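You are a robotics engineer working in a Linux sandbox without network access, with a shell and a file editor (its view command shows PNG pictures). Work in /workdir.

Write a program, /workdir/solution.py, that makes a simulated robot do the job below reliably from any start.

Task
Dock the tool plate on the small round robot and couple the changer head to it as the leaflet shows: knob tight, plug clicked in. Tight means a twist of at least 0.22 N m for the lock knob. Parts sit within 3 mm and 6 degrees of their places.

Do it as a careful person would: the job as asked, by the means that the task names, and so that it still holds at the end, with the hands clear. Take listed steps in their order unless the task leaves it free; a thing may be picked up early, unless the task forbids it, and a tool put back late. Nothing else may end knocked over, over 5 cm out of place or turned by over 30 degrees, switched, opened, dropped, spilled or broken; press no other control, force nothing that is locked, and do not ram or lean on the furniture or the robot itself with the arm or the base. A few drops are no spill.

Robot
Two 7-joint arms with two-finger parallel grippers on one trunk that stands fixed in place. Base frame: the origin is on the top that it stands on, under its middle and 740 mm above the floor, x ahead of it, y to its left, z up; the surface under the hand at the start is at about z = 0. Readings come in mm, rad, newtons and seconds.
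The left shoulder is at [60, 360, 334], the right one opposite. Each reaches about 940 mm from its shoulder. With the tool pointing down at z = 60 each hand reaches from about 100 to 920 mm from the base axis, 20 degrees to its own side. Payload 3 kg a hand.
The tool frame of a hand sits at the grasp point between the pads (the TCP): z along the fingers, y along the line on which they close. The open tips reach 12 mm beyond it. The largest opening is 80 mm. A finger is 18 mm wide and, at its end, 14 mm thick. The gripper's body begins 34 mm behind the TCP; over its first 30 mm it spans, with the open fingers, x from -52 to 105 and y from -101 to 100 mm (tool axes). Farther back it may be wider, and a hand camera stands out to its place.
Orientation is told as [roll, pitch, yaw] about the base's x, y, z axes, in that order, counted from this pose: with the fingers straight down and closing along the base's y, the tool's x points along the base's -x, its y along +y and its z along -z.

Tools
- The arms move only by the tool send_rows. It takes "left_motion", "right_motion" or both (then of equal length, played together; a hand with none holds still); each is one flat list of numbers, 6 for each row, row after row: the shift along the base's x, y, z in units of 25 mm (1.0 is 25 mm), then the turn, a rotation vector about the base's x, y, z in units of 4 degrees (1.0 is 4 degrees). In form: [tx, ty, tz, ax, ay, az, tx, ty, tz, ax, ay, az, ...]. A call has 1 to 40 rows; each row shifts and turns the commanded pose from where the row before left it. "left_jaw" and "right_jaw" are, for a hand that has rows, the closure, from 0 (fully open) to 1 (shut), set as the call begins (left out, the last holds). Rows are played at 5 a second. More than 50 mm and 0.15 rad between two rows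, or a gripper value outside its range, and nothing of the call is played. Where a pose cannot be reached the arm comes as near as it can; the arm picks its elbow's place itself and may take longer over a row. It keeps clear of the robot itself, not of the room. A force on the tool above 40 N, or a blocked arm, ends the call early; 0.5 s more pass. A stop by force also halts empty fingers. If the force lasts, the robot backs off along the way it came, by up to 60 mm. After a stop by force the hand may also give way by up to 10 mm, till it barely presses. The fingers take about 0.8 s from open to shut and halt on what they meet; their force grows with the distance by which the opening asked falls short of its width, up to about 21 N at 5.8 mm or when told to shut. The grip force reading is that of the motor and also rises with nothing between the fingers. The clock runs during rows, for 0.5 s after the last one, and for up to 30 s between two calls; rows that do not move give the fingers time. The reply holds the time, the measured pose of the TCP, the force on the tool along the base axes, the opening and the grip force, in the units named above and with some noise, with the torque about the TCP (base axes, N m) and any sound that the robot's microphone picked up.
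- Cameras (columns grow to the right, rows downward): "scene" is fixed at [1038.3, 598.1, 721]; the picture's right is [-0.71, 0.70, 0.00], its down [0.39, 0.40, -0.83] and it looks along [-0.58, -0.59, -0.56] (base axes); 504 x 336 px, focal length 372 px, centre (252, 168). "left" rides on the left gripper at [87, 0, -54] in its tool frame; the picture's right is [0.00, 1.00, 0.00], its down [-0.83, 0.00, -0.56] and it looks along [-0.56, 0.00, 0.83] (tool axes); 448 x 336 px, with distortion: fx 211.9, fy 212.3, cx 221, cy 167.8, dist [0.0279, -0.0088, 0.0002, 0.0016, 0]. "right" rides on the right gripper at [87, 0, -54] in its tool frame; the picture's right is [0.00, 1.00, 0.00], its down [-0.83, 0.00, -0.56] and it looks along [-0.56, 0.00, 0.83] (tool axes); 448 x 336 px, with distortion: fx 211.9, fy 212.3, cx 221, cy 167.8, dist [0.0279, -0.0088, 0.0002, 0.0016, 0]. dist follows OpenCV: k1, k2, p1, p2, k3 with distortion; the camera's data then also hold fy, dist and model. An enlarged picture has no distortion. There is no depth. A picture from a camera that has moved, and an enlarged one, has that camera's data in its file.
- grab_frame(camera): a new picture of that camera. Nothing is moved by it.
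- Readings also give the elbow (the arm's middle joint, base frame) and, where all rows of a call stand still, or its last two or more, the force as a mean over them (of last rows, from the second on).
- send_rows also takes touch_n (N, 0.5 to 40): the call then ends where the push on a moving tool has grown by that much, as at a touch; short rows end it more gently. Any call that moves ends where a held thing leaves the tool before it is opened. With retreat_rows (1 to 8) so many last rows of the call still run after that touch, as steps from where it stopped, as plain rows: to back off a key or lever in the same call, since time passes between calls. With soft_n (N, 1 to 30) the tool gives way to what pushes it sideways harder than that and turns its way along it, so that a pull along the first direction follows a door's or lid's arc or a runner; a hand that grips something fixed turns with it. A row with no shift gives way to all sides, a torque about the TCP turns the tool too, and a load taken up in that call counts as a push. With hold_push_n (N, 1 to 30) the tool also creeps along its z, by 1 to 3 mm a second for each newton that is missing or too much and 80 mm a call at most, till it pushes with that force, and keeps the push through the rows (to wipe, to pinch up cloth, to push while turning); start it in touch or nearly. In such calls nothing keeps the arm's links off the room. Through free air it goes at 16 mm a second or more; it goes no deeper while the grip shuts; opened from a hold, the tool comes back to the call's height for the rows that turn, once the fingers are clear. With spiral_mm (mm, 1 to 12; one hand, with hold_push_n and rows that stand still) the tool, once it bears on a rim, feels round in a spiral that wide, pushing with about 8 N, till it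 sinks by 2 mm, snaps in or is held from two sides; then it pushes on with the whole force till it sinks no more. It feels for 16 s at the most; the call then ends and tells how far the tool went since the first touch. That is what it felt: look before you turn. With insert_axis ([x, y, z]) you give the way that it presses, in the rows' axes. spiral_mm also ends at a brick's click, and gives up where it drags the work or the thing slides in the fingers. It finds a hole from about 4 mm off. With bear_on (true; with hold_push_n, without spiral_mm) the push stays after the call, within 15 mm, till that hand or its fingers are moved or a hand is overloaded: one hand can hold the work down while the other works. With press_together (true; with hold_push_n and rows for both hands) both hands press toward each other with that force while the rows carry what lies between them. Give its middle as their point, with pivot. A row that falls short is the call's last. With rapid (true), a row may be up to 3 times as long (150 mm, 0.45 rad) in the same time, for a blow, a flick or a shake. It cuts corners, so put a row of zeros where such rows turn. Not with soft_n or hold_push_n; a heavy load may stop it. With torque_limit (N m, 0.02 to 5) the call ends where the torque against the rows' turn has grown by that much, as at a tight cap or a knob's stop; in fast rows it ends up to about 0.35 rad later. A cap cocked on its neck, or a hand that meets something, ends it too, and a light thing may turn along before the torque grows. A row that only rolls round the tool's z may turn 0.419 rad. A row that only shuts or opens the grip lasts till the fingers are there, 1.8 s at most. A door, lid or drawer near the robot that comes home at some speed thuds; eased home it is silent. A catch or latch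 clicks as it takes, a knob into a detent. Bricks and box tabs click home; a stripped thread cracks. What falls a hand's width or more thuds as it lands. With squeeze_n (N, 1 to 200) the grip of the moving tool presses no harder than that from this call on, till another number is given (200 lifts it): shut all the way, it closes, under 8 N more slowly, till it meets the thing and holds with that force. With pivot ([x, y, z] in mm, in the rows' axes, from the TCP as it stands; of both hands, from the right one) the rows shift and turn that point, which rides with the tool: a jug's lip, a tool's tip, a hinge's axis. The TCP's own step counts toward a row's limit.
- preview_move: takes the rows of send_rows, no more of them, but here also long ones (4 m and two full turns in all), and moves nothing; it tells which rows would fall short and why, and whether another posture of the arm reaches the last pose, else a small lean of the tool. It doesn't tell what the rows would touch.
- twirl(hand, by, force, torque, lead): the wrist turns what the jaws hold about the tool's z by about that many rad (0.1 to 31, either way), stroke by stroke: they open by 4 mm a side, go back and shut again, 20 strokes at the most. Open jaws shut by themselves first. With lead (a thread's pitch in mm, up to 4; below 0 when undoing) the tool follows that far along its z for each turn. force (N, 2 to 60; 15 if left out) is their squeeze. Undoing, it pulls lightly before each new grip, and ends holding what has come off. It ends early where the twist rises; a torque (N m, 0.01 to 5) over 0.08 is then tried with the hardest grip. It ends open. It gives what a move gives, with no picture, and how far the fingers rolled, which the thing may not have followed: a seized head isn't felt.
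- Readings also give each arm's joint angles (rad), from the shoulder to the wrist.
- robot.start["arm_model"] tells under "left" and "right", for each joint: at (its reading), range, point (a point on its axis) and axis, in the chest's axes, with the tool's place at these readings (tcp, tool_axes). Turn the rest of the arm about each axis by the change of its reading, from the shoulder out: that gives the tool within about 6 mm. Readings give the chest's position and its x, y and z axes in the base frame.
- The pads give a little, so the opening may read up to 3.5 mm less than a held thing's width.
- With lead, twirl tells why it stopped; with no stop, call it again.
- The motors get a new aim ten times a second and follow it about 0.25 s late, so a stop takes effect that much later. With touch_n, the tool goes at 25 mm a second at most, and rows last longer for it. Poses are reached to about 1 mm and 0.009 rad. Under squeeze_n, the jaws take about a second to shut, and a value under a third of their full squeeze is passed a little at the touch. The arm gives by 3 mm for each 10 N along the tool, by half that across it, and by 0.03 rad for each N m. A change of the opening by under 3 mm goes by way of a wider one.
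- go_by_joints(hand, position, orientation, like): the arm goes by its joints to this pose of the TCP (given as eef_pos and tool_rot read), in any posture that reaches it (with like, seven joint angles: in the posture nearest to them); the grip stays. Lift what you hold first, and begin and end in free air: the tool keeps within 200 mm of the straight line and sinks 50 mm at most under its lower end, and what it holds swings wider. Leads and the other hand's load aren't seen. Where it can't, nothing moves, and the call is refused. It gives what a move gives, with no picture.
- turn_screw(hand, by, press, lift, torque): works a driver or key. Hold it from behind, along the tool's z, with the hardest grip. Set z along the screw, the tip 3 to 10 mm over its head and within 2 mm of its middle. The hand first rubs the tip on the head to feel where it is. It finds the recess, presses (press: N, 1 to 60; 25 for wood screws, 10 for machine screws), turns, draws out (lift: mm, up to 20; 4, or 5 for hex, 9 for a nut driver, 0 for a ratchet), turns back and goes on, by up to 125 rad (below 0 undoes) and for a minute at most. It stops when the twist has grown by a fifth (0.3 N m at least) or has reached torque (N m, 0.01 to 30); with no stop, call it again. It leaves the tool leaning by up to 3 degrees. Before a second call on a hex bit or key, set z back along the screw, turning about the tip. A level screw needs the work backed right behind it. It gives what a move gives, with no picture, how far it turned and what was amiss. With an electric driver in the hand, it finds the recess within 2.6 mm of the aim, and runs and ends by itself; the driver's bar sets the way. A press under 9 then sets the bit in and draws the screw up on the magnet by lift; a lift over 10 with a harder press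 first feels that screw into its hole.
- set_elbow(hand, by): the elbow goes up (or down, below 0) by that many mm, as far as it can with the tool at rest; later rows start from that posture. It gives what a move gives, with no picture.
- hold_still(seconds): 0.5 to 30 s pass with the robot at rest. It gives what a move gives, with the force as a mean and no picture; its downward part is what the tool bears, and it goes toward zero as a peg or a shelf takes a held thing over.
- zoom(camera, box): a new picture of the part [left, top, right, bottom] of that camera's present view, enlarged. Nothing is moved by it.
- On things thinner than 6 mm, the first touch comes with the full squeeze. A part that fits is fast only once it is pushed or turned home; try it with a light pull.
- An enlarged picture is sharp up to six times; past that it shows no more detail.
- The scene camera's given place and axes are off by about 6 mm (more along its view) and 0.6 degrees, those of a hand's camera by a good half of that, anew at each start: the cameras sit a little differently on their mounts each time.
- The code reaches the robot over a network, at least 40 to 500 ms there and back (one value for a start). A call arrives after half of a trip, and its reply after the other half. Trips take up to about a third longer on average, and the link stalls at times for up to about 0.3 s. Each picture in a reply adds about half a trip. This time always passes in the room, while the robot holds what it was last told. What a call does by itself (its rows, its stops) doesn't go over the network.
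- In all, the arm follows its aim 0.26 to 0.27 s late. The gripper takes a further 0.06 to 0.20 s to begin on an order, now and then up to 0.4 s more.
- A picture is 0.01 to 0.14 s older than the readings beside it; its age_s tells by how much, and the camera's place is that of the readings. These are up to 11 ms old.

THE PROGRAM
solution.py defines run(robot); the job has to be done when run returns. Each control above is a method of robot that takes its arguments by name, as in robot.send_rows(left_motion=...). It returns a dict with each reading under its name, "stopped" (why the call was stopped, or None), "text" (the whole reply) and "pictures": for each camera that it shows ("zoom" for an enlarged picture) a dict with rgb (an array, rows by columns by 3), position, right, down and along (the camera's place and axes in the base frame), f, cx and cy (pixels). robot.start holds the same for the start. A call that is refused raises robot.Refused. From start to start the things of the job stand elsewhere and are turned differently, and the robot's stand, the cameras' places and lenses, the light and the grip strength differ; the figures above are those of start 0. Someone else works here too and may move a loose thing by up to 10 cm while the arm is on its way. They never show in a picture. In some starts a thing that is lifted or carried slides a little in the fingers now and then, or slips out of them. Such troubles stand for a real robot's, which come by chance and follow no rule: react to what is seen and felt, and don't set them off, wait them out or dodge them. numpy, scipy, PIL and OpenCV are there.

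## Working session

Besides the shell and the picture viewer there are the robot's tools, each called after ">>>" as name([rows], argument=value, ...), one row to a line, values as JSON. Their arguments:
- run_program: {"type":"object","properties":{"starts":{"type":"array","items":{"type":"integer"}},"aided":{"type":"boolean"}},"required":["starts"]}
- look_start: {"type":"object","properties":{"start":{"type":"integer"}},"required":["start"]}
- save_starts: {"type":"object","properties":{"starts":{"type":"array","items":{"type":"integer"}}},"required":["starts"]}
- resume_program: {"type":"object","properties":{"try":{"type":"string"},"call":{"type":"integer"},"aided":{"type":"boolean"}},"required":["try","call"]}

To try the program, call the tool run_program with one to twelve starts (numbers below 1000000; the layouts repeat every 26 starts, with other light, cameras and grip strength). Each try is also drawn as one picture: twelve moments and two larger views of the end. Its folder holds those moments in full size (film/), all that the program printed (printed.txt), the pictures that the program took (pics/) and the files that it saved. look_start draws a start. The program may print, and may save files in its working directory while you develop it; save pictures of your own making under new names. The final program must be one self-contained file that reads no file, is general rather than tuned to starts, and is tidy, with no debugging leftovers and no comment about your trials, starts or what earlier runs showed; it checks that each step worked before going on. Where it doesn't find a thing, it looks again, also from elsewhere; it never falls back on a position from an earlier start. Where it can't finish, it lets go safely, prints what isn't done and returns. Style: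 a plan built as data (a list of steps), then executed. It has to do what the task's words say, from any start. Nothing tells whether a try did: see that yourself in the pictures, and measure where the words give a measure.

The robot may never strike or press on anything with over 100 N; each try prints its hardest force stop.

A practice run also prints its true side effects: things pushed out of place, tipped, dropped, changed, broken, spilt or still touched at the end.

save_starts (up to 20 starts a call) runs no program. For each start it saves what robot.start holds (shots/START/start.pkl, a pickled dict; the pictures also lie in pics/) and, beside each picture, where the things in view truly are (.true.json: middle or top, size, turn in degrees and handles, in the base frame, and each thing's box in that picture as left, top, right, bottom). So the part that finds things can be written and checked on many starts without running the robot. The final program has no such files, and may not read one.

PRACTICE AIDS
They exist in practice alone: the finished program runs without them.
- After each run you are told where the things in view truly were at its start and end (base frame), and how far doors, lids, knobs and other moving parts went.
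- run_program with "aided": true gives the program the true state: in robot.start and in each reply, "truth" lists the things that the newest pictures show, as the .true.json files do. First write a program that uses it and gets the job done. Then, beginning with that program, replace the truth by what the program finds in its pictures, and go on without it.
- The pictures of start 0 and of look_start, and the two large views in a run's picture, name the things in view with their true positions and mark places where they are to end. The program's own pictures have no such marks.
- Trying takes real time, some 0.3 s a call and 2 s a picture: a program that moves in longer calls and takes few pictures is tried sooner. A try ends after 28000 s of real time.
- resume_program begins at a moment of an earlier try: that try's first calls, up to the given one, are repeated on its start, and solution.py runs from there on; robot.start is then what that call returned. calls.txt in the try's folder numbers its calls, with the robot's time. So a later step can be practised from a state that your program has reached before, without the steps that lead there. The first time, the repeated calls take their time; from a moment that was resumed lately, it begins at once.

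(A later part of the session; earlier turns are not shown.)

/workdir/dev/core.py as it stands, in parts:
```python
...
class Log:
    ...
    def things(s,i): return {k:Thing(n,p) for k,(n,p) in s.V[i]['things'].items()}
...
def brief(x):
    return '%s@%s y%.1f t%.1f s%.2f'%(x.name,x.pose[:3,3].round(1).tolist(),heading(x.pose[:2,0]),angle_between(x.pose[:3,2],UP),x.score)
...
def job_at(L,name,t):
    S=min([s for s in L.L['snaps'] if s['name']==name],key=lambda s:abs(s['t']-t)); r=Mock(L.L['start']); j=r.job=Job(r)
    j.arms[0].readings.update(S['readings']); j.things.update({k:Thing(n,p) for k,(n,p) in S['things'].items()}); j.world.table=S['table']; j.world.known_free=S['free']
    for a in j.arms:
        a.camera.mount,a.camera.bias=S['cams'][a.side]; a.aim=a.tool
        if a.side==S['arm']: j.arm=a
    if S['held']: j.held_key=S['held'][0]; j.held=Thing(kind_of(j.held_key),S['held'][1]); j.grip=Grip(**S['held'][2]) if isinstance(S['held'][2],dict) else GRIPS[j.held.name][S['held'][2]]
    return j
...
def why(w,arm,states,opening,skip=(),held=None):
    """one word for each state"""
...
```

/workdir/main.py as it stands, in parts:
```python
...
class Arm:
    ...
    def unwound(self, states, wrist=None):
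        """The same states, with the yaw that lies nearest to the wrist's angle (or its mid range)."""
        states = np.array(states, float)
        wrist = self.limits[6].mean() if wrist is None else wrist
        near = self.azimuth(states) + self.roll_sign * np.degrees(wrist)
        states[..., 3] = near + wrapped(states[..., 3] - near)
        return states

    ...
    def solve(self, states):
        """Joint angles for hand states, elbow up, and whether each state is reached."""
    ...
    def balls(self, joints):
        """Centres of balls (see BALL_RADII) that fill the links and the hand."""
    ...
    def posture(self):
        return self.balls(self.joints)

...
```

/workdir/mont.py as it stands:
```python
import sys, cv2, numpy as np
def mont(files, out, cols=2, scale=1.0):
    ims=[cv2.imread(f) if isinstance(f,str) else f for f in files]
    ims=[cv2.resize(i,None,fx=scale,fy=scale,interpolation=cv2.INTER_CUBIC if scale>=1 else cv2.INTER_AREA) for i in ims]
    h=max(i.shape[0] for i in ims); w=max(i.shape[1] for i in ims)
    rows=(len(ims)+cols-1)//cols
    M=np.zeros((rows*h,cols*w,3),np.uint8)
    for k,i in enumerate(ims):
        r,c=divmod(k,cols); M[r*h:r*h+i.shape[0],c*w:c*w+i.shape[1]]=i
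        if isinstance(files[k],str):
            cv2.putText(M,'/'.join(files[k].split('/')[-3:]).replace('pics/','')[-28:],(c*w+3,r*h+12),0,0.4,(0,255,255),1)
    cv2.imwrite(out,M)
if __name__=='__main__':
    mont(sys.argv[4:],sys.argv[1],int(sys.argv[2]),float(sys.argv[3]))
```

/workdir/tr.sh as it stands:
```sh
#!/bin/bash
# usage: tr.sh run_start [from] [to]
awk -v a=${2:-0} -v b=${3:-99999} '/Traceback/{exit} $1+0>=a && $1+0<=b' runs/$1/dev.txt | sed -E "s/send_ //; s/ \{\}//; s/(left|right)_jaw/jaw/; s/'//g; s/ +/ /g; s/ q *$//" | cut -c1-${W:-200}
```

```bash
cd /workdir; sed -n 330,660p src/6_job.py
```

```text
    def grasps(self, step, world):
        """A part that is to be screwed on has to be in line with the hand."""
        return world.grasps(step.part, self.seat_of(step), self.arm, 3 if step.action == "screw_on" else 90)

    def fetch(self, step):
        """Get the part into a grip from which it can be seated."""
        for turn in range(6):
            self.find(step)
            choices = self.grasps(step, self.world)
            choice = self.approach(choices, HOVER)
            if choice:
                self.pick(step.part, choice)
                if choice.direct:
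                    return
                self.set_down(step)
            elif not choices or turn > 1:
                self.push_clear(step)
        raise Trouble(f"no good grip on the {step.part}")

    def pick(self, key, choice):
        arm, planned = self.arm, self.things[key]

        def grasp_on(part):
            state = state_of(part.pose @ inverse(planned.pose) @ tool_poses(choice.state)[0])
            return np.r_[state[:3], choice.state[3] + wrapped(state[3] - choice.state[3]), choice.state[4]]

        state = grasp_on(self.look_again(key))
        self.world.failures.append(choice)
        if not np.isfinite(self.world.rate(arm, state[None], choice.grip.opening, [key], margin=1.2)[0]):
            raise Trouble(f"the {key} stands too close to something for this grip")
        arm.settle(raised(state, HOVER - 8), 1.2)
        self.checked(arm.glide(state, 5, touch_n=6))
        part = self.look_again(key)
        state = grasp_on(part)
        if length(state[:2] - arm.state[:2]) > 7:
            raise Trouble(f"the {key} has moved")
        arm.settle(state, 0.7)
        arm.set_opening(0)
        grip = replace(choice.grip, width=max(arm.opening, 8)) if choice.grip.rough else choice.grip
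        if abs(arm.opening - grip.width) > 4:
            arm.set_opening(grip.opening)
            self.dismiss(key)
            raise Trouble(f"the fingers did not close on the {key}")
        self.world.failures.pop()
        self.held, self.held_key, self.grip, self.setbacks = gripped(part, arm.tool, grip), key, grip, 0
        self.rise()

    def bring(self, seat, height):
        """Carry the held part to that height above a pose. Returns the hand state for the pose itself, if any."""
        choice = self.approach(self.world.placings(self.arm, self.held_key, self.held, self.grip, seat, 0.3), height)
        return choice.state if choice else None

    def state_for(self, seat, like):
        """The hand state, near a given one, that puts the held part at a pose."""
        held, tool = self.held.pose, tool_poses(like)[0]
        seat = tool @ in_hand(self.held.at(seat), tool).pose
        state = state_of(seat @ inverse(held))
        state[3] = like[3] + wrapped(state[3] - like[3])
        state[:3] += seat[:3, 3] - (tool_poses(state)[0] @ held)[:3, 3]
        return state

    def foot_height(self):
        return (self.arm.tool @ self.held.pose)[2, 3]

    def let_go(self, at=None):
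        self.things[self.held_key] = self.held.at(self.arm.tool @ self.held.pose if at is None else at)
        self.held = self.held_key = None
        self.arm.set_opening(min(self.grip.width + 12, 80))
        self.rise()

    def put_at(self, place):
        """Set the held part down on the table at a pose. False if that cannot be reached."""
        state = self.bring(place, 30)
        if state is None:
            return False
        unsteady = 0.1 < abs(place[2, 2]) < 0.99
        key, measurable = self.held_key, not (self.grip.rough or unsteady) and self.setbacks < TRIES_PER_GRIP
        if measurable:
            self.look_in_hand()
            state = self.state_for(place, state)
        self.arm.glide(raised(state, -4), 2, touch_n=3)
        self.let_go(place)
        if not measurable:
            self.forget(key)
        return True

    def set_down(self, step):
        """Put the held part on a free spot of the table, where it can be gripped better."""
        key, fallbacks = self.held_key, []
        for place in self.world.free_places(self.arm, key):
            if len(fallbacks) >= 32:
                break
            there = self.held.at(place)
            for placing in self.world.placings(self.arm, key, self.held, self.grip, place, 0.3)[:1]:
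                for later in self.grasps(step, self.world.with_thing(key, there))[:1]:
                    if placing.cost < FAILURE_COST and later.direct and self.put_at(place):
                        return
                    fallbacks.append(replace(there, score=-placing.cost - later.cost - 2 * tilt_of(there)))
        if not any(self.put_at(there.pose) for there in best_first(fallbacks)[:6]):
            raise DeadEnd(f"no place to set the {key} down")

    def push_clear(self, step):
        """Push a part that cannot be gripped where it lies."""
        key, part = step.part, self.things[step.part]
        pushable = part.name not in ROUND_PARTS or (part.name == "knob" and not on_edge(part))
        choice = self.approach(self.world.pushes(key, self.seat_of(step), self.arm), HOVER) if pushable else None
        if choice is None:
            self.dismiss(key)
            raise Trouble(f"the {key} is out of reach")
        self.world.failures.append(choice)
        self.checked(self.arm.glide(choice.state, 5, touch_n=6))
        self.arm.shift(choice.shift, 4, touch_n=15)
        self.things[key] = part.at(pose((self.arm.state[:3] - choice.state[:3] - choice.slack) * (1, 1, 0)) @ part.pose)
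        self.arm.shift(-4 * unit(choice.shift), 4)
        self.rise()
        if not self.inspect(key, self.things[key]):
            self.forget(key)

    # Seating.

    def line_up(self, step):
        """Bring the part just above its seat. Returns the hand state that would seat it."""
        if self.held and self.setbacks >= TRIES_PER_GRIP:
            self.set_down(step)
        if not self.held:
            self.fetch(step)
        state = self.bring(self.seat_of(step), step.depth + 22)
        if state is None:
            self.set_down(step)
            raise Trouble(f"the {step.part} has to be gripped anew")
        self.checked(self.arm.glide(raised(state, step.depth + 11), 8, touch_n=5))
        view = self.look_in_hand()
        self.adjust(step.base, view, [self.held.at(self.arm.tool @ self.held.pose)])
        state = self.state_for(self.seat_of(step), state)
        self.checked(self.arm.glide(raised(state, step.depth + 4), 8, touch_n=5))
        self.arm.settle(raised(state, step.depth + 4))
        return state

    def adjust(self, key, view, hiding=()):
        """Correct a seated thing's place by a picture, if that shows it well."""
        others = [*self.world.others(key, self.held_key), *hiding]
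        thing = self.things[key]
        if len(outline(thing, view, others)[0]) > 45:
            found = refine(thing, [view], [0.7, 0.7, 0, 0, 0, 0.4], others, reaches=(5, 3, 2))
            if found.score > SURE:
                self.things[key] = found

    def lower(self, step, state, force):
        """Lower the part till it comes to rest, feeling for the hole if need be."""
        arm, level = self.arm, self.seat_of(step)[2, 3] + step.proud
        arm.clicked = False
        arm.shift((state[2] + step.proud - 4 - arm.state[2]) * UP, 2, touch_n=force)
        if self.foot_height() > level + 1.6:
            arm.play([arm.commanded] * 3, hold_push_n=12, spiral_mm=3, insert_axis=[0, 0, -1])
        if not self.holds():
            raise Trouble(f"the {step.part} has left the fingers")
        if self.foot_height() > level + 1.6 and not arm.clicked:
            raise Trouble(f"the {step.part} stops {self.foot_height() - level:.0f} mm short")

    def release(self, state):
        """Take all force off a seated part, and leave it."""
        self.arm.ease_off()
        self.arm.settle(np.r_[state[:2], self.arm.state[2], state[3:]], 0.6)
        self.let_go()

    def set_in(self, step):
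        state = self.line_up(step)
        self.lower(step, state, 8)
        self.release(state)
        self.confirm(step)

    def screw_on(self, step):
        """Start the knob on the stud and turn it till the twist is reached with the knob down on the head."""
        if not self.on_thread:
            self.lower(step, self.line_up(step), 4)
            self.things[step.part], self.held, self.held_key = self.held.at(self.seat_of(step)), None, None
            self.on_thread = True
        else:
            self.return_to_knob(step)
        arm, axis = self.arm, self.seat_of(step)[:3, 3] + (GRIPS["knob"][0].tips + FINGER_TIP[2]) * UP
        for _ in range(5):
            reply = arm.call("twirl", hand=arm.side, by=25, lead=THREAD_PITCH, torque=SNUG_TWIST)
            arm.trust_readings(1.0)
            arm.settle(np.r_[axis[:2], axis[2] + 2, arm.easy_yaw(), 0], 0.8)
            if reply["stopped"]:
                break
        twist, excess = self.tighten(), self.feel_top(self.things[step.part])
        if twist < LEAST_TWIST or abs(excess) > 1.8:
            self.on_thread = -3 < excess < step.proud - 2.5
            if not self.on_thread:
                self.forget(step.part)
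            raise Trouble(f"the knob bore {twist:.2f} N m, and its top is {excess:.1f} mm above its place")
        print(f"knob: tightened with {twist:.2f} N m")

    def tighten(self):
        """Turn the knob slowly, pressing down so that the plate stays on its posts. Returns the twist that it bore."""
        arm, grip, twists = self.arm, GRIPS["knob"][0], [0.0, 0.0]
        arm.set_opening(0)
        if abs(arm.opening - grip.width) < 4:
            arm.shift(-GIVE_PER_NEWTON * HOLD_DOWN * UP, 1.2)
            while len(twists) < 16 and np.mean(twists[-2:]) < AIMED_TWIST:
                self.checked(arm.play([arm.commanded - [0, 0, 0, 1.5, 0]] * 3))
                twists.append(arm.readings[arm.side + "_ft_torque"][2])
        arm.set_opening(grip.opening)
        arm.trust_readings(1.0)
        return np.convolve(twists, [0.5, 0.5], "valid").max()

    def return_to_knob(self, step):
        choices = [choice for choice in self.grasps(step, self.world) if choice.state[4] == 0]
        choice = self.approach(choices, HOVER)
        if choice is None:
            raise Trouble("the knob is out of reach")
        self.checked(self.arm.glide(raised(choice.state, 3), 5, touch_n=6))

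    def feel_top(self, part):
        """How much higher than expected the lowest edge of the shut fingers finds a part's top."""
        arm, state = self.arm, self.arm.commanded
        turn = tool_poses(state)[0, :3, :3]
        tip = FINGER_TIP * (np.clip(-10 * turn[2, 0], -0.9, 0.9), 0, 1)
        state[:3] = np.r_[part.middle[:2], part.skin[:, 2].max()] - turn @ tip
        self.checked(arm.glide(raised(state, 18), 10))
        arm.set_opening(1)
        arm.glide(raised(state, -6), 1.5, touch_n=3)
        excess = arm.state[2] - state[2]
        self.rise()
        return excess

    def click_in(self, step):
        """Press the plug home, a little harder each time, till it is heard to click."""
        state = self.line_up(step)
        self.lower(step, state, 6)
        for force in (15, 22, 30):
            if not self.arm.clicked:
                self.arm.glide(raised(state, -GIVE_PER_NEWTON * force - 0.5), 1, touch_n=force)
        self.release(state)
        self.confirm(step)

    def sees_seated(self, step):
        """Whether a picture from here shows a part in its seat. Its place is noted in any case."""
        key, seat = step.part, self.seat_of(step)
        part, others = Thing(kind_of(key), seat), self.world.others(key)
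        view = self.arm.look(part.middle, min(part.shape.radius, 60) + 15)
        slack = [1.5, 1.5, 0, 0, 0, 0 if part.name in ROUND_PARTS else 1.5]
        found = refound(part, view, 2, others, slack)
        seen = found.score > 0.36 and length(found.pose[:2, 3] - seat[:2, 3]) < 3
        self.things[key] = found if seen else part
        return seen

    def confirm(self, step):
        """Check that a part sits in its seat: a round one by its click or its height, a flat one by eye."""
        key, seated = step.part, self.sees_seated(step)
        arm, part = self.arm, self.things[key]
        if part.name in ROUND_PARTS:
            seated = (step.action == "click_in" and arm.clicked) or abs(self.feel_top(part)) < 2.5
        else:
            for turn in (90, -90):
                yaws = arm.state[3] + turn + np.array([0, -30, 30, 180])
                if not seated and self.visit(self.world.viewpoints([arm], arm, part.middle, 190, [key], yaws)):
                    seated = self.sees_seated(step)
        if not seated:
            self.forget(key)
            raise Trouble(f"the {key} does not sit in its place")

    # The whole job.

    def recover(self):
        """After trouble: note a part that has left the fingers, and get the hand up and clear."""
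        arm = self.arm
        self.setbacks += 1
        if self.held and not self.holds():
            self.things[self.held_key] = self.held.at(arm.tool @ self.held.pose)
            self.forget(self.held_key)
            self.held = self.held_key = None
            self.world.failures.clear()
        cramped = not np.isfinite(self.world.rate(arm, arm.state[None], arm.opening, [self.held_key], self.held, 20)[0])
        if cramped or arm.state[2] < 65:
            arm.shift(HOVER * UP, 10, touch_n=15)

    def attempt(self, label, action, *arguments, tries=ATTEMPTS):
        """Do something, recovering and trying again; an unforeseen error is a dead end. False if it never works."""
        self.world.failures.clear()
        spent = 0
        while spent < tries:
            try:
                if spent:
                    self.recover()
                action(*arguments)
                return True
            except Exception as error:
                print(f"{label}: {error}")
                spent += error.weight if isinstance(error, Trouble) else DeadEnd.weight
        return False

    def lay_aside(self):
        """Put a part that is still held on a free spot of the table."""
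        self.recover()
        if self.held and not any(self.put_at(place) for place in self.world.free_places(self.arm, self.held_key)[:12]):
            raise DeadEnd(f"no place to set the {self.held_key} down")

    def stand_back(self):
        """Lower and let go of whatever is still held, and take the hand away from the work."""
        if self.held:
            self.arm.shift(-self.arm.state[2] * UP, 5, touch_n=4)
            self.let_go()
        standing = self.world.other(self.arm).posture
        if "round robot" in self.things and not self.park(self.arm, standing, standing, ARM_GAP):
            self.rise()


def run(robot):
    job, remaining = Job(robot), list(PLAN)
    if job.attempt("survey", job.prepare, tries=5):
        while remaining and job.attempt(remaining[0].part, getattr(job, remaining[0].action), remaining[0]):
            print(f"{remaining.pop(0).part}: done")
    job.attempt("hands free", job.lay_aside, tries=3)
    job.attempt("hands clear", job.stand_back, tries=2)
    print("Not done: " + ", ".join(step.part for step in remaining) if remaining else "The job is done.")
```

```bash
cd /workdir; W=165 ./tr.sh 036_start168 380 | grep -vE "go_by| pic " | head -90; cat runs/036_start168/printed.txt | head -40
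```

```text
 380.9 r 3 [457.3, -60.6, 171.2] [0.0, -15.1, -138.1] F [0.4, -0.8, -0.3] w 10.3
 382.1 set_down pin 2
 382.1 approach 30
 382.1 park left 35
 382.1 l 14 [632.6, 259.3, 468.9] [0.0, 0.2, -10.0] F [0.2, -0.6, 0.0] w 79.8 q [0.2, 0.1, 0.0, 1.6, 0.0, 1.4, 0.0] 
 386.4 r 13 [496.2, 30.0, 170.6] [-0.3, -15.0, 133.2] F [0.5, 0.4, -0.6] w 10.3 q [1.3, 0.4, -0.6, 2.0, 0.7, 0.9, -2.1] 
 392.4 r 17 [550.1, 157.7, 170.3] [0.1, -15.2, 7.2] F [0.2, 0.1, -0.4] w 10.3 q [1.3, 0.7, -0.6, 1.7, 0.3, 0.7, 0.6] 
 399.1 r 7 [560.1, 180.2, 46.1] [0.2, -15.3, -15.0] F [-0.6, 0.7, -0.5] w 10.3
 401.1 => approach right c2 [559.0, 180.0, 16.0, -15.0, -15.0] wNone dTrue cpu 0.4
 401.1 r 18 {touch_n: 3} [559.4, 180.1, 18.9] [0.1, -15.2, -15.0] F [-0.5, -0.5, 1.4] w 10.3 q [0.9, 1.0, -0.1, 1.4, -0.3, 0.6, 1.3] TOUCH 
 404.9 let_go 
 404.9 r 3 {jaw: 0.72} [559.4, 180.0, 18.8] [0.1, -15.2, -15.0] F [-0.3, 0.6, -0.1] w 22.5
 406.1 r 3 [559.7, 180.1, 74.3] [0.1, -15.2, -14.9] F [-0.6, -0.4, -0.1] w 22.5
 407.2 find pin 2
 407.2 park right 35
 407.2 r 14 [640.2, -360.8, 329.1] [-0.1, 0.0, -0.3] F [0.2, -0.2, -0.7] w 22.5 q [0.2, 0.1, -0.2, 2.0, 0.0, 1.1, -0.0] 
 410.9 l 6 {jaw: 0.0} [537.3, 180.5, 248.1] [0.0, 0.1, -0.3] F [-0.1, -0.3, 0.0] w 79.8
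 412.9 inspect pin 2 pin@[536.2, 187.0, 6.0] y74.0 t90.0 s0.72
 412.9 l 3 {jaw: 0.0} [572.1, 183.6, 139.4] [0.0, 0.3, -0.3] F [-0.6, 0.2, -0.3] w 79.8
 416.3 => inspect pin@[536.2, 185.9, 6.0] y74.9 t90.0 s0.78 cpu 0.4
 416.3 approach 55
 416.3 l 13 {jaw: 0.6} [569.4, 181.4, 107.9] [-0.2, -11.9, -94.3] F [0.8, -0.1, -0.2] w 32.1 q [-0.3, 0.4, 0.5, 2.3, 0.0, 0.5, -1.4] 
 422.8 l 14 {jaw: 0.6} [564.4, 180.3, 71.6] [0.0, -24.9, 164.9] F [-0.5, 0.3, 0.3] w 32.1 q [0.1, 0.6, 0.2, 1.9, -0.1, 1.1, -3.0] 
 426.2 => approach left c24 [564.0, 178.0, 17.0, -195.0, -25.0] w12 dTrue cpu 0.1
 426.2 pick pin 2 left c24 [564.0, 178.0, 17.0, -195.0, -25.0] w12 dTrue
 426.2 look_again pin 2
 426.2 => look_again pin@[536.4, 186.3, 6.0] y74.9 t90.0 s0.86 cpu 0.1
 426.2 l 1 [564.7, 180.1, 64.4] [0.1, -24.9, 165.0] F [-0.5, -0.3, 0.0] w 32.1
 427.2 l 10 {touch_n: 6} [564.7, 180.0, 16.7] [0.1, -24.9, 165.0] F [-0.1, -0.3, 0.7] w 32.1
 429.8 look_again pin 2
 429.8 => look_again pin@[537.6, 186.8, 6.0] y75.1 t90.0 s0.74 cpu 0.1
 429.8 l 1 [565.6, 180.4, 17.0] [0.1, -24.9, 165.0] F [0.2, -0.4, -0.1] w 32.1
 430.7 l 3 {jaw: 1.0} [565.6, 180.4, 16.9] [0.1, -24.9, 165.0] F [0.5, -0.5, -0.3] w 10.5
 432.3 l 3 [565.2, 180.4, 72.6] [0.1, -24.9, 165.0] F [0.2, 0.1, -0.4] w 10.5
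 433.5 => fetch cpu 4.9
 433.5 approach 34
 433.5 park right 35
 433.5 r 4 [641.0, -359.9, 471.0] [-0.3, 0.0, 0.0] F [-0.3, -0.3, 0.3] w 22.5
 435.5 l 26 [378.3, -105.5, 196.0] [2.2, 65.2, -88.6] F [-2.5, -2.6, 16.5] w 10.4 q [0.9, 0.9, 0.3, 1.1, -0.6, 2.2, -0.3] 
 441.4 => approach left c16 [379.0, -105.0, 156.0, -91.0, 65.0] wNone dTrue cpu 0.3
 441.4 l 2 {touch_n: 5} [378.3, -105.5, 196.4] [1.4, 64.9, -89.8] F [-1.8, -0.4, 3.7] w 10.4 q TOUCH 
 442.4 TROUBLE line_up stopped in row 2 (left hand): the force on the tool changed by as much as was asked; the commanded pose now lies on the rows line, as far alon
 442.4 TROUBLE set_in stopped in row 2 (left hand): the force on the tool changed by as much as was asked; the commanded pose now lies on the rows line, as far along
 442.4 recover
 442.4 l 6 {touch_n: 15} [379.5, -104.8, 251.2] [-1.6, 65.0, -91.8] F [-0.2, -0.5, -0.3] w 10.4
 445.2 set_in pin 2
 445.2 line_up pin 2
 445.2 approach 34
 445.2 l 2 [380.1, -105.7, 196.2] [-0.2, 65.1, -90.4] F [-1.8, -1.7, 15.7] w 10.8
 446.4 => approach left c16 [379.0, -105.0, 156.0, -91.0, 65.0] wNone dTrue cpu 0.0
 446.4 l 2 {touch_n: 5} [380.0, -104.8, 196.9] [-0.9, 65.0, -91.1] F [-1.5, -1.0, 3.5] w 10.8 q TOUCH 
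 447.4 TROUBLE line_up stopped in row 2 (left hand): the force on the tool changed by as much as was asked; the commanded pose now lies on the rows line, as far alon
 447.4 TROUBLE set_in stopped in row 2 (left hand): the force on the tool changed by as much as was asked; the commanded pose now lies on the rows line, as far along
 447.4 recover
 447.4 l 6 {touch_n: 15} [379.9, -104.0, 251.5] [-0.9, 64.9, -91.1] F [-0.3, 0.2, -0.2] w 10.8
 450.2 set_in pin 2
 450.2 line_up pin 2
 450.2 set_down pin 2
 450.2 approach 30
 450.2 l 27 [570.1, 157.6, 45.9] [-0.1, -24.9, 150.2] F [0.0, 0.6, 0.4] w 10.8 q [0.2, 0.7, 0.2, 1.8, -0.2, 1.1, -3.1] 
 456.8 => approach left c2 [569.0, 157.0, 17.0, -210.0, -25.0] wNone dTrue cpu 0.1
 456.8 l 17 {touch_n: 3} [569.9, 157.9, 17.2] [-0.1, -24.8, 149.7] F [0.2, -0.1, 0.6] w 10.8 q [0.2, 0.7, 0.2, 1.8, -0.3, 1.0, -3.1] TOUCH 
 460.6 let_go 
 460.6 l 3 {jaw: 0.7} [569.9, 158.0, 17.1] [-0.1, -24.8, 149.7] F [0.8, 0.3, 0.4] w 24.8
 461.8 l 3 [570.2, 158.0, 72.4] [-0.1, -24.8, 149.8] F [0.9, 0.4, 0.4] w 24.8
 463.0 fetch pin 2
 463.0 find pin 2
 463.0 l 6 {jaw: 0.0} [583.0, 163.2, 246.0] [0.1, -0.2, -179.8] F [0.2, 0.1, -0.3] w 79.4
 464.9 inspect pin 2 pin@[577.1, 156.0, 6.0] y-121.2 t90.0 s0.66
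 464.9 l 3 {jaw: 0.0} [543.1, 165.8, 138.7] [-0.1, 0.1, -179.9] F [-0.5, -0.2, -0.3] w 79.4
 469.2 => inspect pin@[544.8, 174.2, 6.0] y57.9 t90.0 s0.59 cpu 0.5
 469.2 => find cpu 3.2
 469.2 approach 55
 469.2 l 6 {jaw: 0.6} [569.7, 160.1, 71.5] [0.0, -25.0, 148.2] F [0.5, -1.4, 0.0] w 31.4
 471.8 => approach left c23 [569.0, 159.0, 17.0, -212.0, -25.0] w12 dTrue cpu 0.0
 471.8 pick pin 2 left c23 [569.0, 159.0, 17.0, -212.0, -25.0] w12 dTrue
 471.8 look_again pin 2
 471.8 => look_again pin@[544.2, 172.8, 6.0] y59.1 t90.0 s0.85 cpu 0.1
 471.8 l 1 [568.7, 158.6, 63.5] [-0.1, -25.0, 149.1] F [-0.2, -0.2, -0.2] w 31.4
 472.8 l 10 {touch_n: 6} [569.5, 159.0, 16.8] [-0.1, -25.0, 149.1] F [0.4, 0.3, -0.1] w 31.4
 475.4 look_again pin 2
 475.4 => look_again pin@[545.2, 173.0, 6.0] y59.1 t90.0 s0.74 cpu 0.1
 475.4 l 1 [570.8, 159.4, 16.9] [-0.1, -25.0, 149.1] F [0.0, 0.0, 0.2] w 31.4
 476.4 l 3 {jaw: 1.0} [570.7, 159.4, 16.8] [-0.1, -25.0, 149.1] F [-0.8, -0.2, -0.1] w 10.6
 478.0 l 3 [570.0, 159.1, 71.6] [0.3, -25.1, 149.0] F [0.1, 0.0, -1.9] w 10.6
 479.2 => fetch cpu 3.7
 479.2 approach 34
 479.2 l 28 [378.7, -106.5, 195.8] [1.7, 65.1, -89.4] F [-0.9, -1.8, 12.2] w 10.6 q [0.9, 1.0, 0.4, 1.1, -0.7, 2.2, -0.3] 
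 485.7 => approach left c15 [379.0, -105.0, 157.0, -91.0, 65.0] wNone dTrue cpu 0.2
 485.7 l 2 {touch_n: 5} [378.4, -106.2, 196.1] [1.1, 65.0, -90.2] F [-0.7, -0.4, 3.7] w 10.6 q TOUCH 
forced drop blue post [589. -32. 171.]
blue post: forced
blue post: done
orange post: done
forced drop plate [429. 103. 195.]
plate: forced
plate: the plate has left the fingers
plate: done
pin 1: done
forced drop pin 2 [451. -49. 240.]
pin 2: forced
pin 2: the pin 2 lies the other way round
pin 2: stopped in row 2 (left hand): the force on the tool changed by as much as was asked; the commanded pose now lies on the row's line, as far along as the tool got
pin 2: stopped in row 2 (left hand): the force on the tool changed by as much as was asked; the commanded pose now lies on the row's line, as far along as the tool got
pin 2: stopped in row 2 (left hand): the force on the tool changed by as much as was asked; the commanded pose now lies on the row's line, as far along as the tool got
pin 2: stopped in row 2 (left hand): the force on the tool changed by as much as was asked; the commanded pose now lies on the row's line, as far along as the tool got
pin 2: stopped in row 2 (left hand): the force on the tool changed by as much as was asked; the commanded pose now lies on the row's line, as far along as the tool got
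pin 2: stopped in row 2 (left hand): the force on the tool changed by as much as was asked; the commanded pose now lies on the row's line, as far along as the tool got
pin 2: the pin 2 has left the fingers
pin 2: stopped in row 2 (left hand): the force on the tool changed by as much as was asked; the commanded pose now lies on the row's line, as far along as the tool got
pin 2: stopped in row 2 (left hand): the force on the tool changed by as much as was asked; the commanded pose now lies on the row's line, as far along as the tool got
pin 2: the pin 2 has left the fingers
hands clear: stopped in row 1 (left hand): the held thing left the tool; the commanded pose is now the measured one
Not done: pin 2, head, knob, plug
cpu 78 s 282 MB
```

```bash
cd /workdir; cat src/4_arm.py; cat dev/core.py
```

```text
# ---------------------------------------------------------------------------------------- arms

UPPER_ARM, FOREARM, HAND = slice(0, 5), slice(5, 15), slice(15, 19)
LINK_RADII = [62] * 10 + [70, 80] + [55] * 3
HAND_BALLS = np.array([[0, 0, -20, 55], [0, 62, -70, 50], [0, -62, -70, 50], [90, 0, -65, 30]])
BALL_RADII = np.r_[LINK_RADII, HAND_BALLS[:, 3]]
GIVE_PER_NEWTON = 0.3


class Arm:
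    """One arm with its hand and camera: what it can reach, where it is, and its motions."""

    def __init__(self, robot, side, readings):
        self.robot, self.side, self.readings = robot, side, readings
        self.camera = Camera(robot, side)
        model, chest = robot.start["arm_model"][side], np.eye(4)
        chest[:3] = np.c_[np.transpose(readings["chest axes"]), readings["chest position"]]
        self.zero, self.limits = np.array(model["at"]), np.array(model["range"])
        self.points, self.axes = moved(chest, model["point"]), unit(np.array(model["axis"]) @ chest[:3, :3].T)
        self.tool_at_zero = np.eye(4)
        self.tool_at_zero[:3] = chest[:3] @ np.r_[np.c_[np.transpose(model["tool_axes"]), model["tcp"]], [[0, 0, 0, 1]]]
        self.twists = np.zeros((7, 4, 4))
        self.twists[:, :3, :3] = np.cross(np.eye(3), self.axes[:, None])
        self.twists[:, :3, 3] = np.cross(self.points, self.axes)
        self.shoulder = self.points[0]
        self.roll_sign = np.sign(self.chain(self.zero[None])[1][0, 6] @ -self.tool_at_zero[:3, 2])
        self.aim, self.clicked = self.tool, False

    # What the readings tell.

    @property
    def tool(self):
        roll, pitch, yaw = np.degrees(self.readings[self.side + "_tool_rot"])
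        return pose(self.readings[self.side + "_eef_pos"] + self.camera.bias, yaw, pitch, roll) @ TOOL_DOWN

    @property
    def joints(self):
        return np.array(self.readings[self.side + "_joint angles"])

    @property
    def state(self):
        return self.unwound(state_of(self.tool), self.joints[6])

    @property
    def opening(self):
        return self.readings[self.side + "_gripper_width"]

    # Kinematics.

    def azimuth(self, states):
        return heading(states[..., :2] - self.shoulder[:2])

    def unwound(self, states, wrist=None):
        """The same states, with the yaw that lies nearest to the wrist's angle (or its mid range)."""
        states = np.array(states, float)
        wrist = self.limits[6].mean() if wrist is None else wrist
        near = self.azimuth(states) + self.roll_sign * np.degrees(wrist)
        states[..., 3] = near + wrapped(states[..., 3] - near)
        return states

    def easy_yaw(self):
        """The yaw nearest to the present one that leaves the wrist room to turn either way."""
        wrist = np.clip(self.joints[6], *(self.limits[6] + (0.7, -0.7)))
        return self.state[3] + self.roll_sign * np.degrees(wrist - self.joints[6])

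    def chain(self, joints):
        """For rows of joint angles: a point on each joint's axis, the axes, and the tool's pose."""
        change = (joints - self.zero)[..., None, None]
        links = np.eye(4) + np.sin(change) * self.twists + (1 - np.cos(change)) * (self.twists @ self.twists)
        for joint in range(1, 7):
            links[:, joint] = links[:, joint - 1] @ links[:, joint]
        points, axes = ((links[..., :3, :3] @ vectors[..., None])[..., 0] for vectors in (self.points, self.axes))
        return points + links[..., :3, 3], axes, links[:, 6] @ self.tool_at_zero

    def joint_step(self, joints, goals, scale, freedom, damping):
        """A least change of the joints toward some poses of the tool, and how far off those are."""
        points, axes, tools = self.chain(joints)
        twist = Rotation.from_matrix(goals[:, :3, :3] @ tools[:, :3, :3].transpose(0, 2, 1)).as_rotvec()
        error = np.c_[(goals[:, :3, 3] - tools[:, :3, 3]) / scale, twist]
        jacobian = np.concatenate([np.cross(axes, tools[:, None, :3, 3] - points) / scale, axes], 2) * freedom[:, None]
        gain = np.linalg.solve(jacobian.transpose(0, 2, 1) @ jacobian + damping * np.eye(6), error[..., None])
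        step = (jacobian @ gain)[..., 0] * freedom
        return step / np.maximum(1, 2 * np.abs(step).max(1, keepdims=True)), length(error)

    def solve(self, states):
        """Joint angles for hand states, elbow up, and whether each state is reached."""
        goals, joints = tool_poses(states), np.tile([0, 0.2, 0, 2.0, 0, 0.9, 0], (len(states), 1))
        joints[:, 0] = np.radians(self.azimuth(states)) * np.sign(self.axes[0, 2])
        joints[:, 6] = np.radians(states[:, 3] - self.azimuth(states)) * self.roll_sign
        for _ in range(24):
            joints = np.clip(joints, self.limits[:, 0], self.limits[:, 1])
            step, error = self.joint_step(joints, goals, 300, np.array([1, 1, 0.15, 1, 1, 1, 1]), 0.002)
            joints = joints + step
        return joints, error < 0.005

    def track(self, states, start=None):
        """The joint angles that the arm will pass through: it moves its joints as little as it can."""
        joints, result = (self.joints if start is None else start)[None], []
        for goal in tool_poses(states):
            for _ in range(3):
                joints = joints + self.joint_step(joints, goal[None], 1000, np.ones(7), 1e-5)[0]
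            result.append(joints[0])
        return np.array(result)

    def balls(self, joints):
        """Centres of balls (see BALL_RADII) that fill the links and the hand."""
        points, axes, tools = self.chain(np.reshape(joints, (-1, 7)))

        def housing(joint, reach):
            return [points[:, joint] + side * reach * axes[:, joint] for side in (1, -1)]

        def link(joint):
            return [points[:, joint] + (points[:, joint + 1] - points[:, joint]) * share for share in (0.25, 0.5, 0.75)]

        centres = housing(1, 68) + link(1) + housing(3, 58) + housing(5, 62) + link(3)
        in_tool = [(0, 0, -260), (0, 0, -205), (0, 0, -150), *HAND_BALLS[:, :3]]
        return np.stack(centres + [tools[:, :3, :3] @ point + tools[:, :3, 3] for point in np.array(in_tool)], 1)

    def postures(self, states):
        return self.balls(self.solve(np.array(states, float))[0])

    @property
    def posture(self):
        return self.balls(self.joints)

    def silhouette(self, inset=0):
        """Points round the arm as it stands now."""
        balls = zip(self.posture[0], BALL_RADII)
        return np.vstack([centre + circle(radius - inset, 0, 12) for centre, radius in balls])

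    # Motions.

    def call(self, control, **arguments):
        reply = ask(self.robot, control, **arguments)
        self.readings.update(reply)
        sounds = str(reply.get("heard"))
        self.clicked = (self.clicked or "snap" in sounds or "click" in sounds) and "pop" not in sounds
        return reply

    def rows(self, states):
        """The rows that take the commanded pose through these states."""
        poses = np.r_[self.aim[None], tool_poses(states)]
        twists = Rotation.from_matrix(poses[1:, :3, :3] @ poses[:-1, :3, :3].transpose(0, 2, 1)).as_rotvec()
        return np.c_[np.diff(poses[:, :3, 3], axis=0) / 25, np.degrees(twists) / 4].ravel().tolist()

    def trust_readings(self, share):
        """Bring the remembered command closer to the measured pose."""
        gap = inverse(self.aim) @ self.tool
        twist = Rotation.from_matrix(gap[:3, :3]).as_rotvec(degrees=True)
        self.aim = self.aim @ nudge(share * np.r_[gap[:3, 3], twist])

    def play(self, states, opening=None, **options):
        """Send one row for each state. Returns the last reply."""
        if opening is not None:
            options[self.side + "_jaw"] = float(np.clip(1 - opening / 80, 0, 1))
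        for first in range(0, len(states), 40):
            part = states[first:first + 40]
            reply = self.call("send_rows", **{self.side + "_motion": self.rows(part)}, **options)
            self.aim = tool_poses(part[-1])[0]
            astray = length(self.aim[:3, 3] - self.tool[:3, 3]) > 8
            self.trust_readings(1.0 if reply["stopped"] or astray or "hold_push_n" in options else 0.3)
            if reply["stopped"] or astray:
                break
        return reply

    @property
    def commanded(self):
        return self.unwound(state_of(self.aim), self.joints[6])

    def glide(self, goal, step=30.0, **options):
        """Go straight to a state nearby."""
        start, goal = self.commanded, np.array(goal, float)
        goal[3] = start[3] + wrapped(goal[3] - start[3])
        return self.play(spaced([start, goal], step)[1:], **options)

    def shift(self, offset, step=30.0, **options):
        return self.glide(self.commanded + np.r_[offset, 0, 0], step, **options)

    def settle(self, goal, tolerance=0.5):
        """Go to a state nearby and work off the error that remains across the table."""
        for _ in range(5):
            self.glide(goal, 12)
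            if length(self.state[:2] - goal[:2]) < tolerance:
                break
            self.trust_readings(0.7)

    def ease_off(self):
        """Rise by as much as the arm has given, till the hand no longer presses down."""
        for _ in range(4):
            push = self.readings[self.side + "_force"][2]
            if push < 3:
                break
            self.shift(GIVE_PER_NEWTON * push * UP, 3)
        self.trust_readings(1.0)

    def set_opening(self, opening):
        return self.play([self.commanded] * 3, opening)

    def square_up(self):
        """Swing the elbow, in steps so small that the hand stays put, to the posture that planning counts on."""
        state, place = self.commanded[None], pose(-self.camera.bias) @ self.aim @ TOOL_DOWN
        orientation = Rotation.from_matrix(place[:3, :3]).as_euler("xyz").tolist()
        (planned,), (reached,) = self.solve(state)
        steps = int(np.abs(planned - self.joints).max() / 0.4 + 0.95) if reached else 0
        with suppress(Trouble):
            for guess in np.linspace(self.joints, planned, steps + 1)[1:]:
                like = self.track(state, guess)[0]
                if length(self.balls((self.joints + like) / 2) - self.posture)[0, HAND].max() > 8:
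                    break
                self.call("go_by_joints", hand=self.side, position=place[:3, 3].tolist(), orientation=orientation,
                          like=like.tolist())

    def can_play(self, states):
        """Whether the robot itself expects to reach all of these states."""
        states = states[np.unique(np.linspace(0, len(states) - 1, 38).astype(int))]
        return "fall short" not in ask(self.robot, "preview_move", **{self.side + "_motion": self.rows(states)})["text"]

    def set_bias(self, bias):
        """Shift what this arm reads, so that both arms agree on where things are."""
        self.camera.bias = self.camera.bias + bias
        self.aim = pose(bias) @ self.aim

    # Pictures.

    def look_at_pixel(self, pixel, zoom):
        return self.camera.take(pixel, zoom, Thing("hand", self.tool, hand_shape(round(self.opening), False)))

    def look(self, point=None, radius=None):
        """The camera's whole picture, or one enlarged to show that radius round a point."""
        if point is None:
            return self.look_at_pixel(None, 1)
        local = moved(inverse(self.tool @ CAMERA_IN_TOOL), point)
        pixel = self.camera.centre + self.camera.focal * local[:2] / local[2]
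        return self.look_at_pixel(pixel, self.camera.size[1] / 2 / (self.camera.focal * radius / local[2]))


def spaced(states, step):
    """States along straight lines through the given ones, at most `step` mm and a like angle apart."""
    result = [np.array(states[0], float)]
    for start, end in zip(states, states[1:]):
        change = np.subtract(end, start)
        count = int(np.ceil(max(length(change[:3]) / step, length(change[3:]) / min(7.5, step / 2), 1e-6)))
        result += [start + change * (i + 1) / count for i in range(count)]
    return np.array(result)


import glob,pickle,json,time,sys
sys.path.insert(0,'/workdir')
for f in sorted(glob.glob('/workdir/src/*.py')): exec(compile(open(f).read(),f,'exec'))
from mont import mont
def overlay(view,things,others=(),k=2,crop=None,label=None):
    im=cv2.resize(view.rgb[...,::-1].astype(np.uint8),None,fx=k,fy=k,interpolation=cv2.INTER_CUBIC)
    for t in things:
        _,px,_=outline(t,view,[o for o in list(others)+list(things) if o is not t])
        for u in px: cv2.circle(im,(int(((u[0]+.5)*k-.5)*16),int(((u[1]+.5)*k-.5)*16)),12,(0,255,0) if 'plug' not in t.name else (255,0,255),-1,cv2.LINE_AA,4)
    if crop is not None:
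        c=(view.project(things[0].middle)*k).astype(int); im=cv2.getRectSubPix(im,(2*crop,2*crop),(float(c[0]),float(c[1])))
    if label: cv2.putText(im,label,(4,16),0,.5,(0,255,255),1)
    return im
def tp(l):
    T=np.eye(4); T[:3,:3]=l['R']; T[:3,3]=l['p']; return T
exec(open('/workdir/dev/truth.py').read())
class LR:
    def __init__(s,start): s.start=start
class Log:
    def __init__(s,run):
        s.dir='/workdir/runs/'+run; s.L=pickle.load(open(s.dir+'/log.pkl','rb')); s.r=LR(s.L['start'])
        s.cams={c:Camera(s.r,c) for c in ('scene','left','right')}; s.V=s.L['views']
    def view(s,i,own=True):
        v=s.V[i]; c=s.cams[v['cam']]
        if own: c=copy.copy(c); c.mount=v['mount'].copy(); c.bias=v['bias'].copy()
        hand=Thing('hand',v['tool'],hand_shape(round(v['opening']),False)) if v['tool'] is not None else None
        return View(v['pic'],c,hand)
    def things(s,i): return {k:Thing(n,p) for k,(n,p) in s.V[i]['things'].items()}
    def held(s,i):
        v=s.V[i]; return Thing(kind_of(v['held'][0]),v['tool']@v['held'][1]) if v['held'] else None
    def truth(s,i): return true_things([s.V[i]['truth']])
def brief(x):
    return '%s@%s y%.1f t%.1f s%.2f'%(x.name,x.pose[:3,3].round(1).tolist(),heading(x.pose[:2,0]),angle_between(x.pose[:3,2],UP),x.score)
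def show(ims,out='v/a.png',cols=3):
    h=max(i.shape[0] for i in ims); w=max(i.shape[1] for i in ims); rows=(len(ims)+cols-1)//cols
    M=np.zeros((rows*h,cols*w,3),np.uint8)
    for n,i in enumerate(ims): M[n//cols*h:n//cols*h+i.shape[0],n%cols*w:n%cols*w+i.shape[1]]=i
    cv2.imwrite('/workdir/'+out,M)
class Mock:
    """kinematic stand-in: rows are played exactly"""
    class Refused(Exception): pass
    def __init__(s,start): s.start=start; s.job=None
    def preview_move(s,**k): return {'text':''}
    def send_rows(s,**k):
        h='left' if 'left_motion' in k else 'right'; arm=[a for a in s.job.arms if a.side==h][0]; T=arm.aim.copy()
        for r in np.reshape(k[h+'_motion'],(-1,6)): T[:3,3]+=25*r[:3]; T[:3,:3]=Rotation.from_rotvec(4*r[3:],degrees=True).as_matrix()@T[:3,:3]
        st=arm.unwound(state_of(T),arm.joints[6]+np.radians(np.reshape(k[h+'_motion'],(-1,6))[:,5].sum()*4)*arm.roll_sign); q=arm.solve(st[None])[0][0]
        print('   move',h,len(k[h+'_motion'])//6,st.round().tolist())
        out={h+'_eef_pos':T[:3,3]-arm.camera.bias,h+'_tool_rot':Rotation.from_matrix((T@TOOL_DOWN)[:3,:3]).as_euler('xyz'),h+'_joint angles':q,'stopped':None,'text':''}
        if h+'_jaw' in k: out[h+'_gripper_width']=80*(1-k[h+'_jaw'])
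        return out
def job_at(L,name,t):
    S=min([s for s in L.L['snaps'] if s['name']==name],key=lambda s:abs(s['t']-t)); r=Mock(L.L['start']); j=r.job=Job(r)
    j.arms[0].readings.update(S['readings']); j.things.update({k:Thing(n,p) for k,(n,p) in S['things'].items()}); j.world.table=S['table']; j.world.known_free=S['free']
    for a in j.arms:
        a.camera.mount,a.camera.bias=S['cams'][a.side]; a.aim=a.tool
        if a.side==S['arm']: j.arm=a
    if S['held']: j.held_key=S['held'][0]; j.held=Thing(kind_of(j.held_key),S['held'][1]); j.grip=Grip(**S['held'][2]) if isinstance(S['held'][2],dict) else GRIPS[j.held.name][S['held'][2]]
    return j
def step_of(k): return [s for s in PLAN if s.part==k][0]
Mock.set_elbow=lambda s,**k:{'stopped':None}
def why(w,arm,states,opening,skip=(),held=None):
    """one word for each state"""
    out=[]
    q,ok=arm.solve(states); balls=arm.balls(q); tools=tool_poses(states); hand=hand_shape(round(opening))
    for i,s in enumerate(states):
        sl=np.r_[np.minimum(q[i]-arm.limits[:,0],arm.limits[:,1]-q[i])-[0,0,0,.04,0,0,.06],q[i,3]-.5]
        if not ok[i]: out.append('reach'); continue
        if sl.min()<.03: out.append('q%d'%(sl.argmin()+1)); continue
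        back=inverse(tools[i]); G={}
        for t in w.others(*skip):
            p=t.skin; G['hand-'+t.name]=hand.distance(moved(back,p)).min()
            if held is not None: G['held-'+t.name]=held.distance(moved(back,p)).min()
            p=p[length(p[:,:2]-arm.shoulder[:2])>190]
            if len(p): G['link-'+t.name]=(length(balls[i,FOREARM][:,None]-p).min(1)-BALL_RADII[FOREARM]).min()
        G['self']=(hand.distance(moved(back,balls[i,UPPER_ARM]))-BALL_RADII[UPPER_ARM]).min(); G['floor']=moved(tools[i],hand.corners)[:,2].min()
        k=min(G,key=G.get); oh=w.overhang(balls[i:i+1])[0]; out.append(('%s%.0f'%(k,G[k]) if G[k]<25 else '.')+('/oh%.0f'%oh if oh>5 else ''))
    return ' '.join(out)
```

```bash
cd /workdir; ls runs/036_start168 runs/036_start168/film | head -40; cat > /tmp/a.py <<'E'
exec(open('/workdir/dev/core.py').read())
L=Log('036_start168')
print([(s['name'],round(s['t'])) for s in L.L['snaps'] if 425<s['t']<455])
j=job_at(L,'line_up',445)
for k,t in j.things.items(): print(k,brief(t))
arm=j.arms[0]
st=arm.unwound(np.array([[379,-105,z,-91,65] for z in (250,200,190,170,156)],float))
print(why(j.world,arm,st,24,['pin 2']))
q=arm.solve(st)[0]; print(q.round(2)); print(arm.balls(q[2:3])[0].round())
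print(j.arms[1].posture.round())
E
python3 /tmp/a.py; grep -n "^ *43[5-9]\|^ *44[0-7]" runs/036_start168/dev.txt | cut -c1-330 | head
```

```text
runs/036_start168:
calls.txt
dev.txt
film
film.png
log.pkl
pics
printed.txt
solution.py

runs/036_start168/film:
00_0s.png
01_24s.png
02_66s.png
03_90s.png
04_117s.png
05_149s.png
06_213s.png
07_265s.png
08_331s.png
09_415s.png
10_575s.png
11_641s.png
[('pick', 426), ('look_again', 426), ('look_again', 430), ('approach', 434), ('park', 434), ('recover', 442), ('set_in', 445), ('line_up', 445), ('approach', 445), ('recover', 447), ('set_in', 450), ('line_up', 450), ('set_down', 450), ('approach', 450)]
round robot round robot@[399.1, -80.2, 0.0] y179.8 t0.0 s0.00
leaflet leaflet@[777.5, -336.7, 0.0] y163.0 t0.0 s0.00
holder holder@[670.5, -60.1, 0.0] y-0.2 t0.0 s0.00
head head@[147.6, -101.0, 0.0] y-179.1 t0.0 s0.00
knob knob@[267.9, 103.5, 0.0] y0.0 t0.0 s0.00
plug plug@[651.8, -148.8, 0.0] y0.0 t0.0 s0.00
orange post orange post@[361.1, -79.4, 88.0] y179.8 t0.0 s0.00
pin 1 pin@[418.8, -94.0, 128.0] y179.4 t0.0 s0.00
blue post blue post@[438.7, -79.9, 88.0] y179.7 t0.0 s0.00
plate plate@[398.8, -79.6, 124.0] y179.4 t0.0 s0.00
pin 2 pin@[537.6, 186.8, 6.0] y75.1 t90.0 s0.00
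. hand-plate17 hand-pin12 hand-plate8 hand-plate2
[[ 1.16  0.85 -0.    1.13 -0.49  2.2  -0.5 ]
 [ 1.15  0.9  -0.    1.15 -0.47  2.13 -0.46]
 [ 1.15  0.92 -0.    1.15 -0.47  2.12 -0.45]
 [ 1.15  0.95 -0.    1.15 -0.46  2.09 -0.44]
 [ 1.15  0.97 -0.    1.15 -0.46  2.07 -0.43]]
[[ 122.  388.  334.]
 [  -2.  332.  334.]
 [  86.  303.  382.]
 [ 111.  245.  430.]
 [ 137.  188.  478.]
 [ 236.  109.  460.]
 [ 130.   61.  460.]
 [ 394. -248.  374.]
 [ 282. -269.  325.]
 [ 222.   -1.  432.]
 [ 261.  -87.  405.]
 [ 299. -173.  377.]
 [ 375. -341.  300.]
 [ 376. -291.  277.]
 [ 377. -241.  253.]
 [ 379. -123.  198.]
 [ 440. -170.  220.]
 [ 316. -167.  220.]
 [ 379. -126.  299.]]
[[[  47. -293.  334.]
  [  73. -427.  334.]
  [  65. -359.  413.]
  [  70. -358.  492.]
  [  75. -357.  571.]
  [ 162. -299.  644.]
  [ 162. -415.  645.]
  [ 554. -296.  678.]
  [ 553. -420.  678.]
  [ 260. -357.  653.]
  [ 358. -357.  661.]
  [ 455. -358.  670.]
  [ 641. -358.  731.]
  [ 641. -359.  676.]
  [ 641. -359.  621.]
  [ 641. -360.  491.]
  [ 641. -297.  541.]
  [ 641. -421.  541.]
  [ 551. -360.  536.]]]
542: 435.5       send_ l 26 {} [378.3, -105.5, 196.0] [2.2, 65.2, -88.6] F [-2.5, -2.6, 16.5] w 10.4 q [0.9, 0.9, 0.3, 1.1, -0.6, 2.2, -0.3]  
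543: 441.4    => approach left c16 [379.0, -105.0, 156.0, -91.0, 65.0] wNone dTrue cpu 0.3
544: 441.4       send_ l 2 {'touch_n': 5} [378.3, -105.5, 196.4] [1.4, 64.9, -89.8] F [-1.8, -0.4, 3.7] w 10.4 q  TOUCH 
545: 442.4   TROUBLE line_up stopped in row 2 (left hand): the force on the tool changed by as much as was asked; the commanded pose now lies on the row's line, as far along as the tool got
546: 442.4  TROUBLE set_in stopped in row 2 (left hand): the force on the tool changed by as much as was asked; the commanded pose now lies on the row's line, as far along as the tool got
547: 442.4  recover
548: 442.4       send_ l 6 {'touch_n': 15} [379.5, -104.8, 251.2] [-1.6, 65.0, -91.8] F [-0.2, -0.5, -0.3] w 10.4 q   
549: 445.2  set_in pin 2
550: 445.2   line_up pin 2
551: 445.2    approach  34
```

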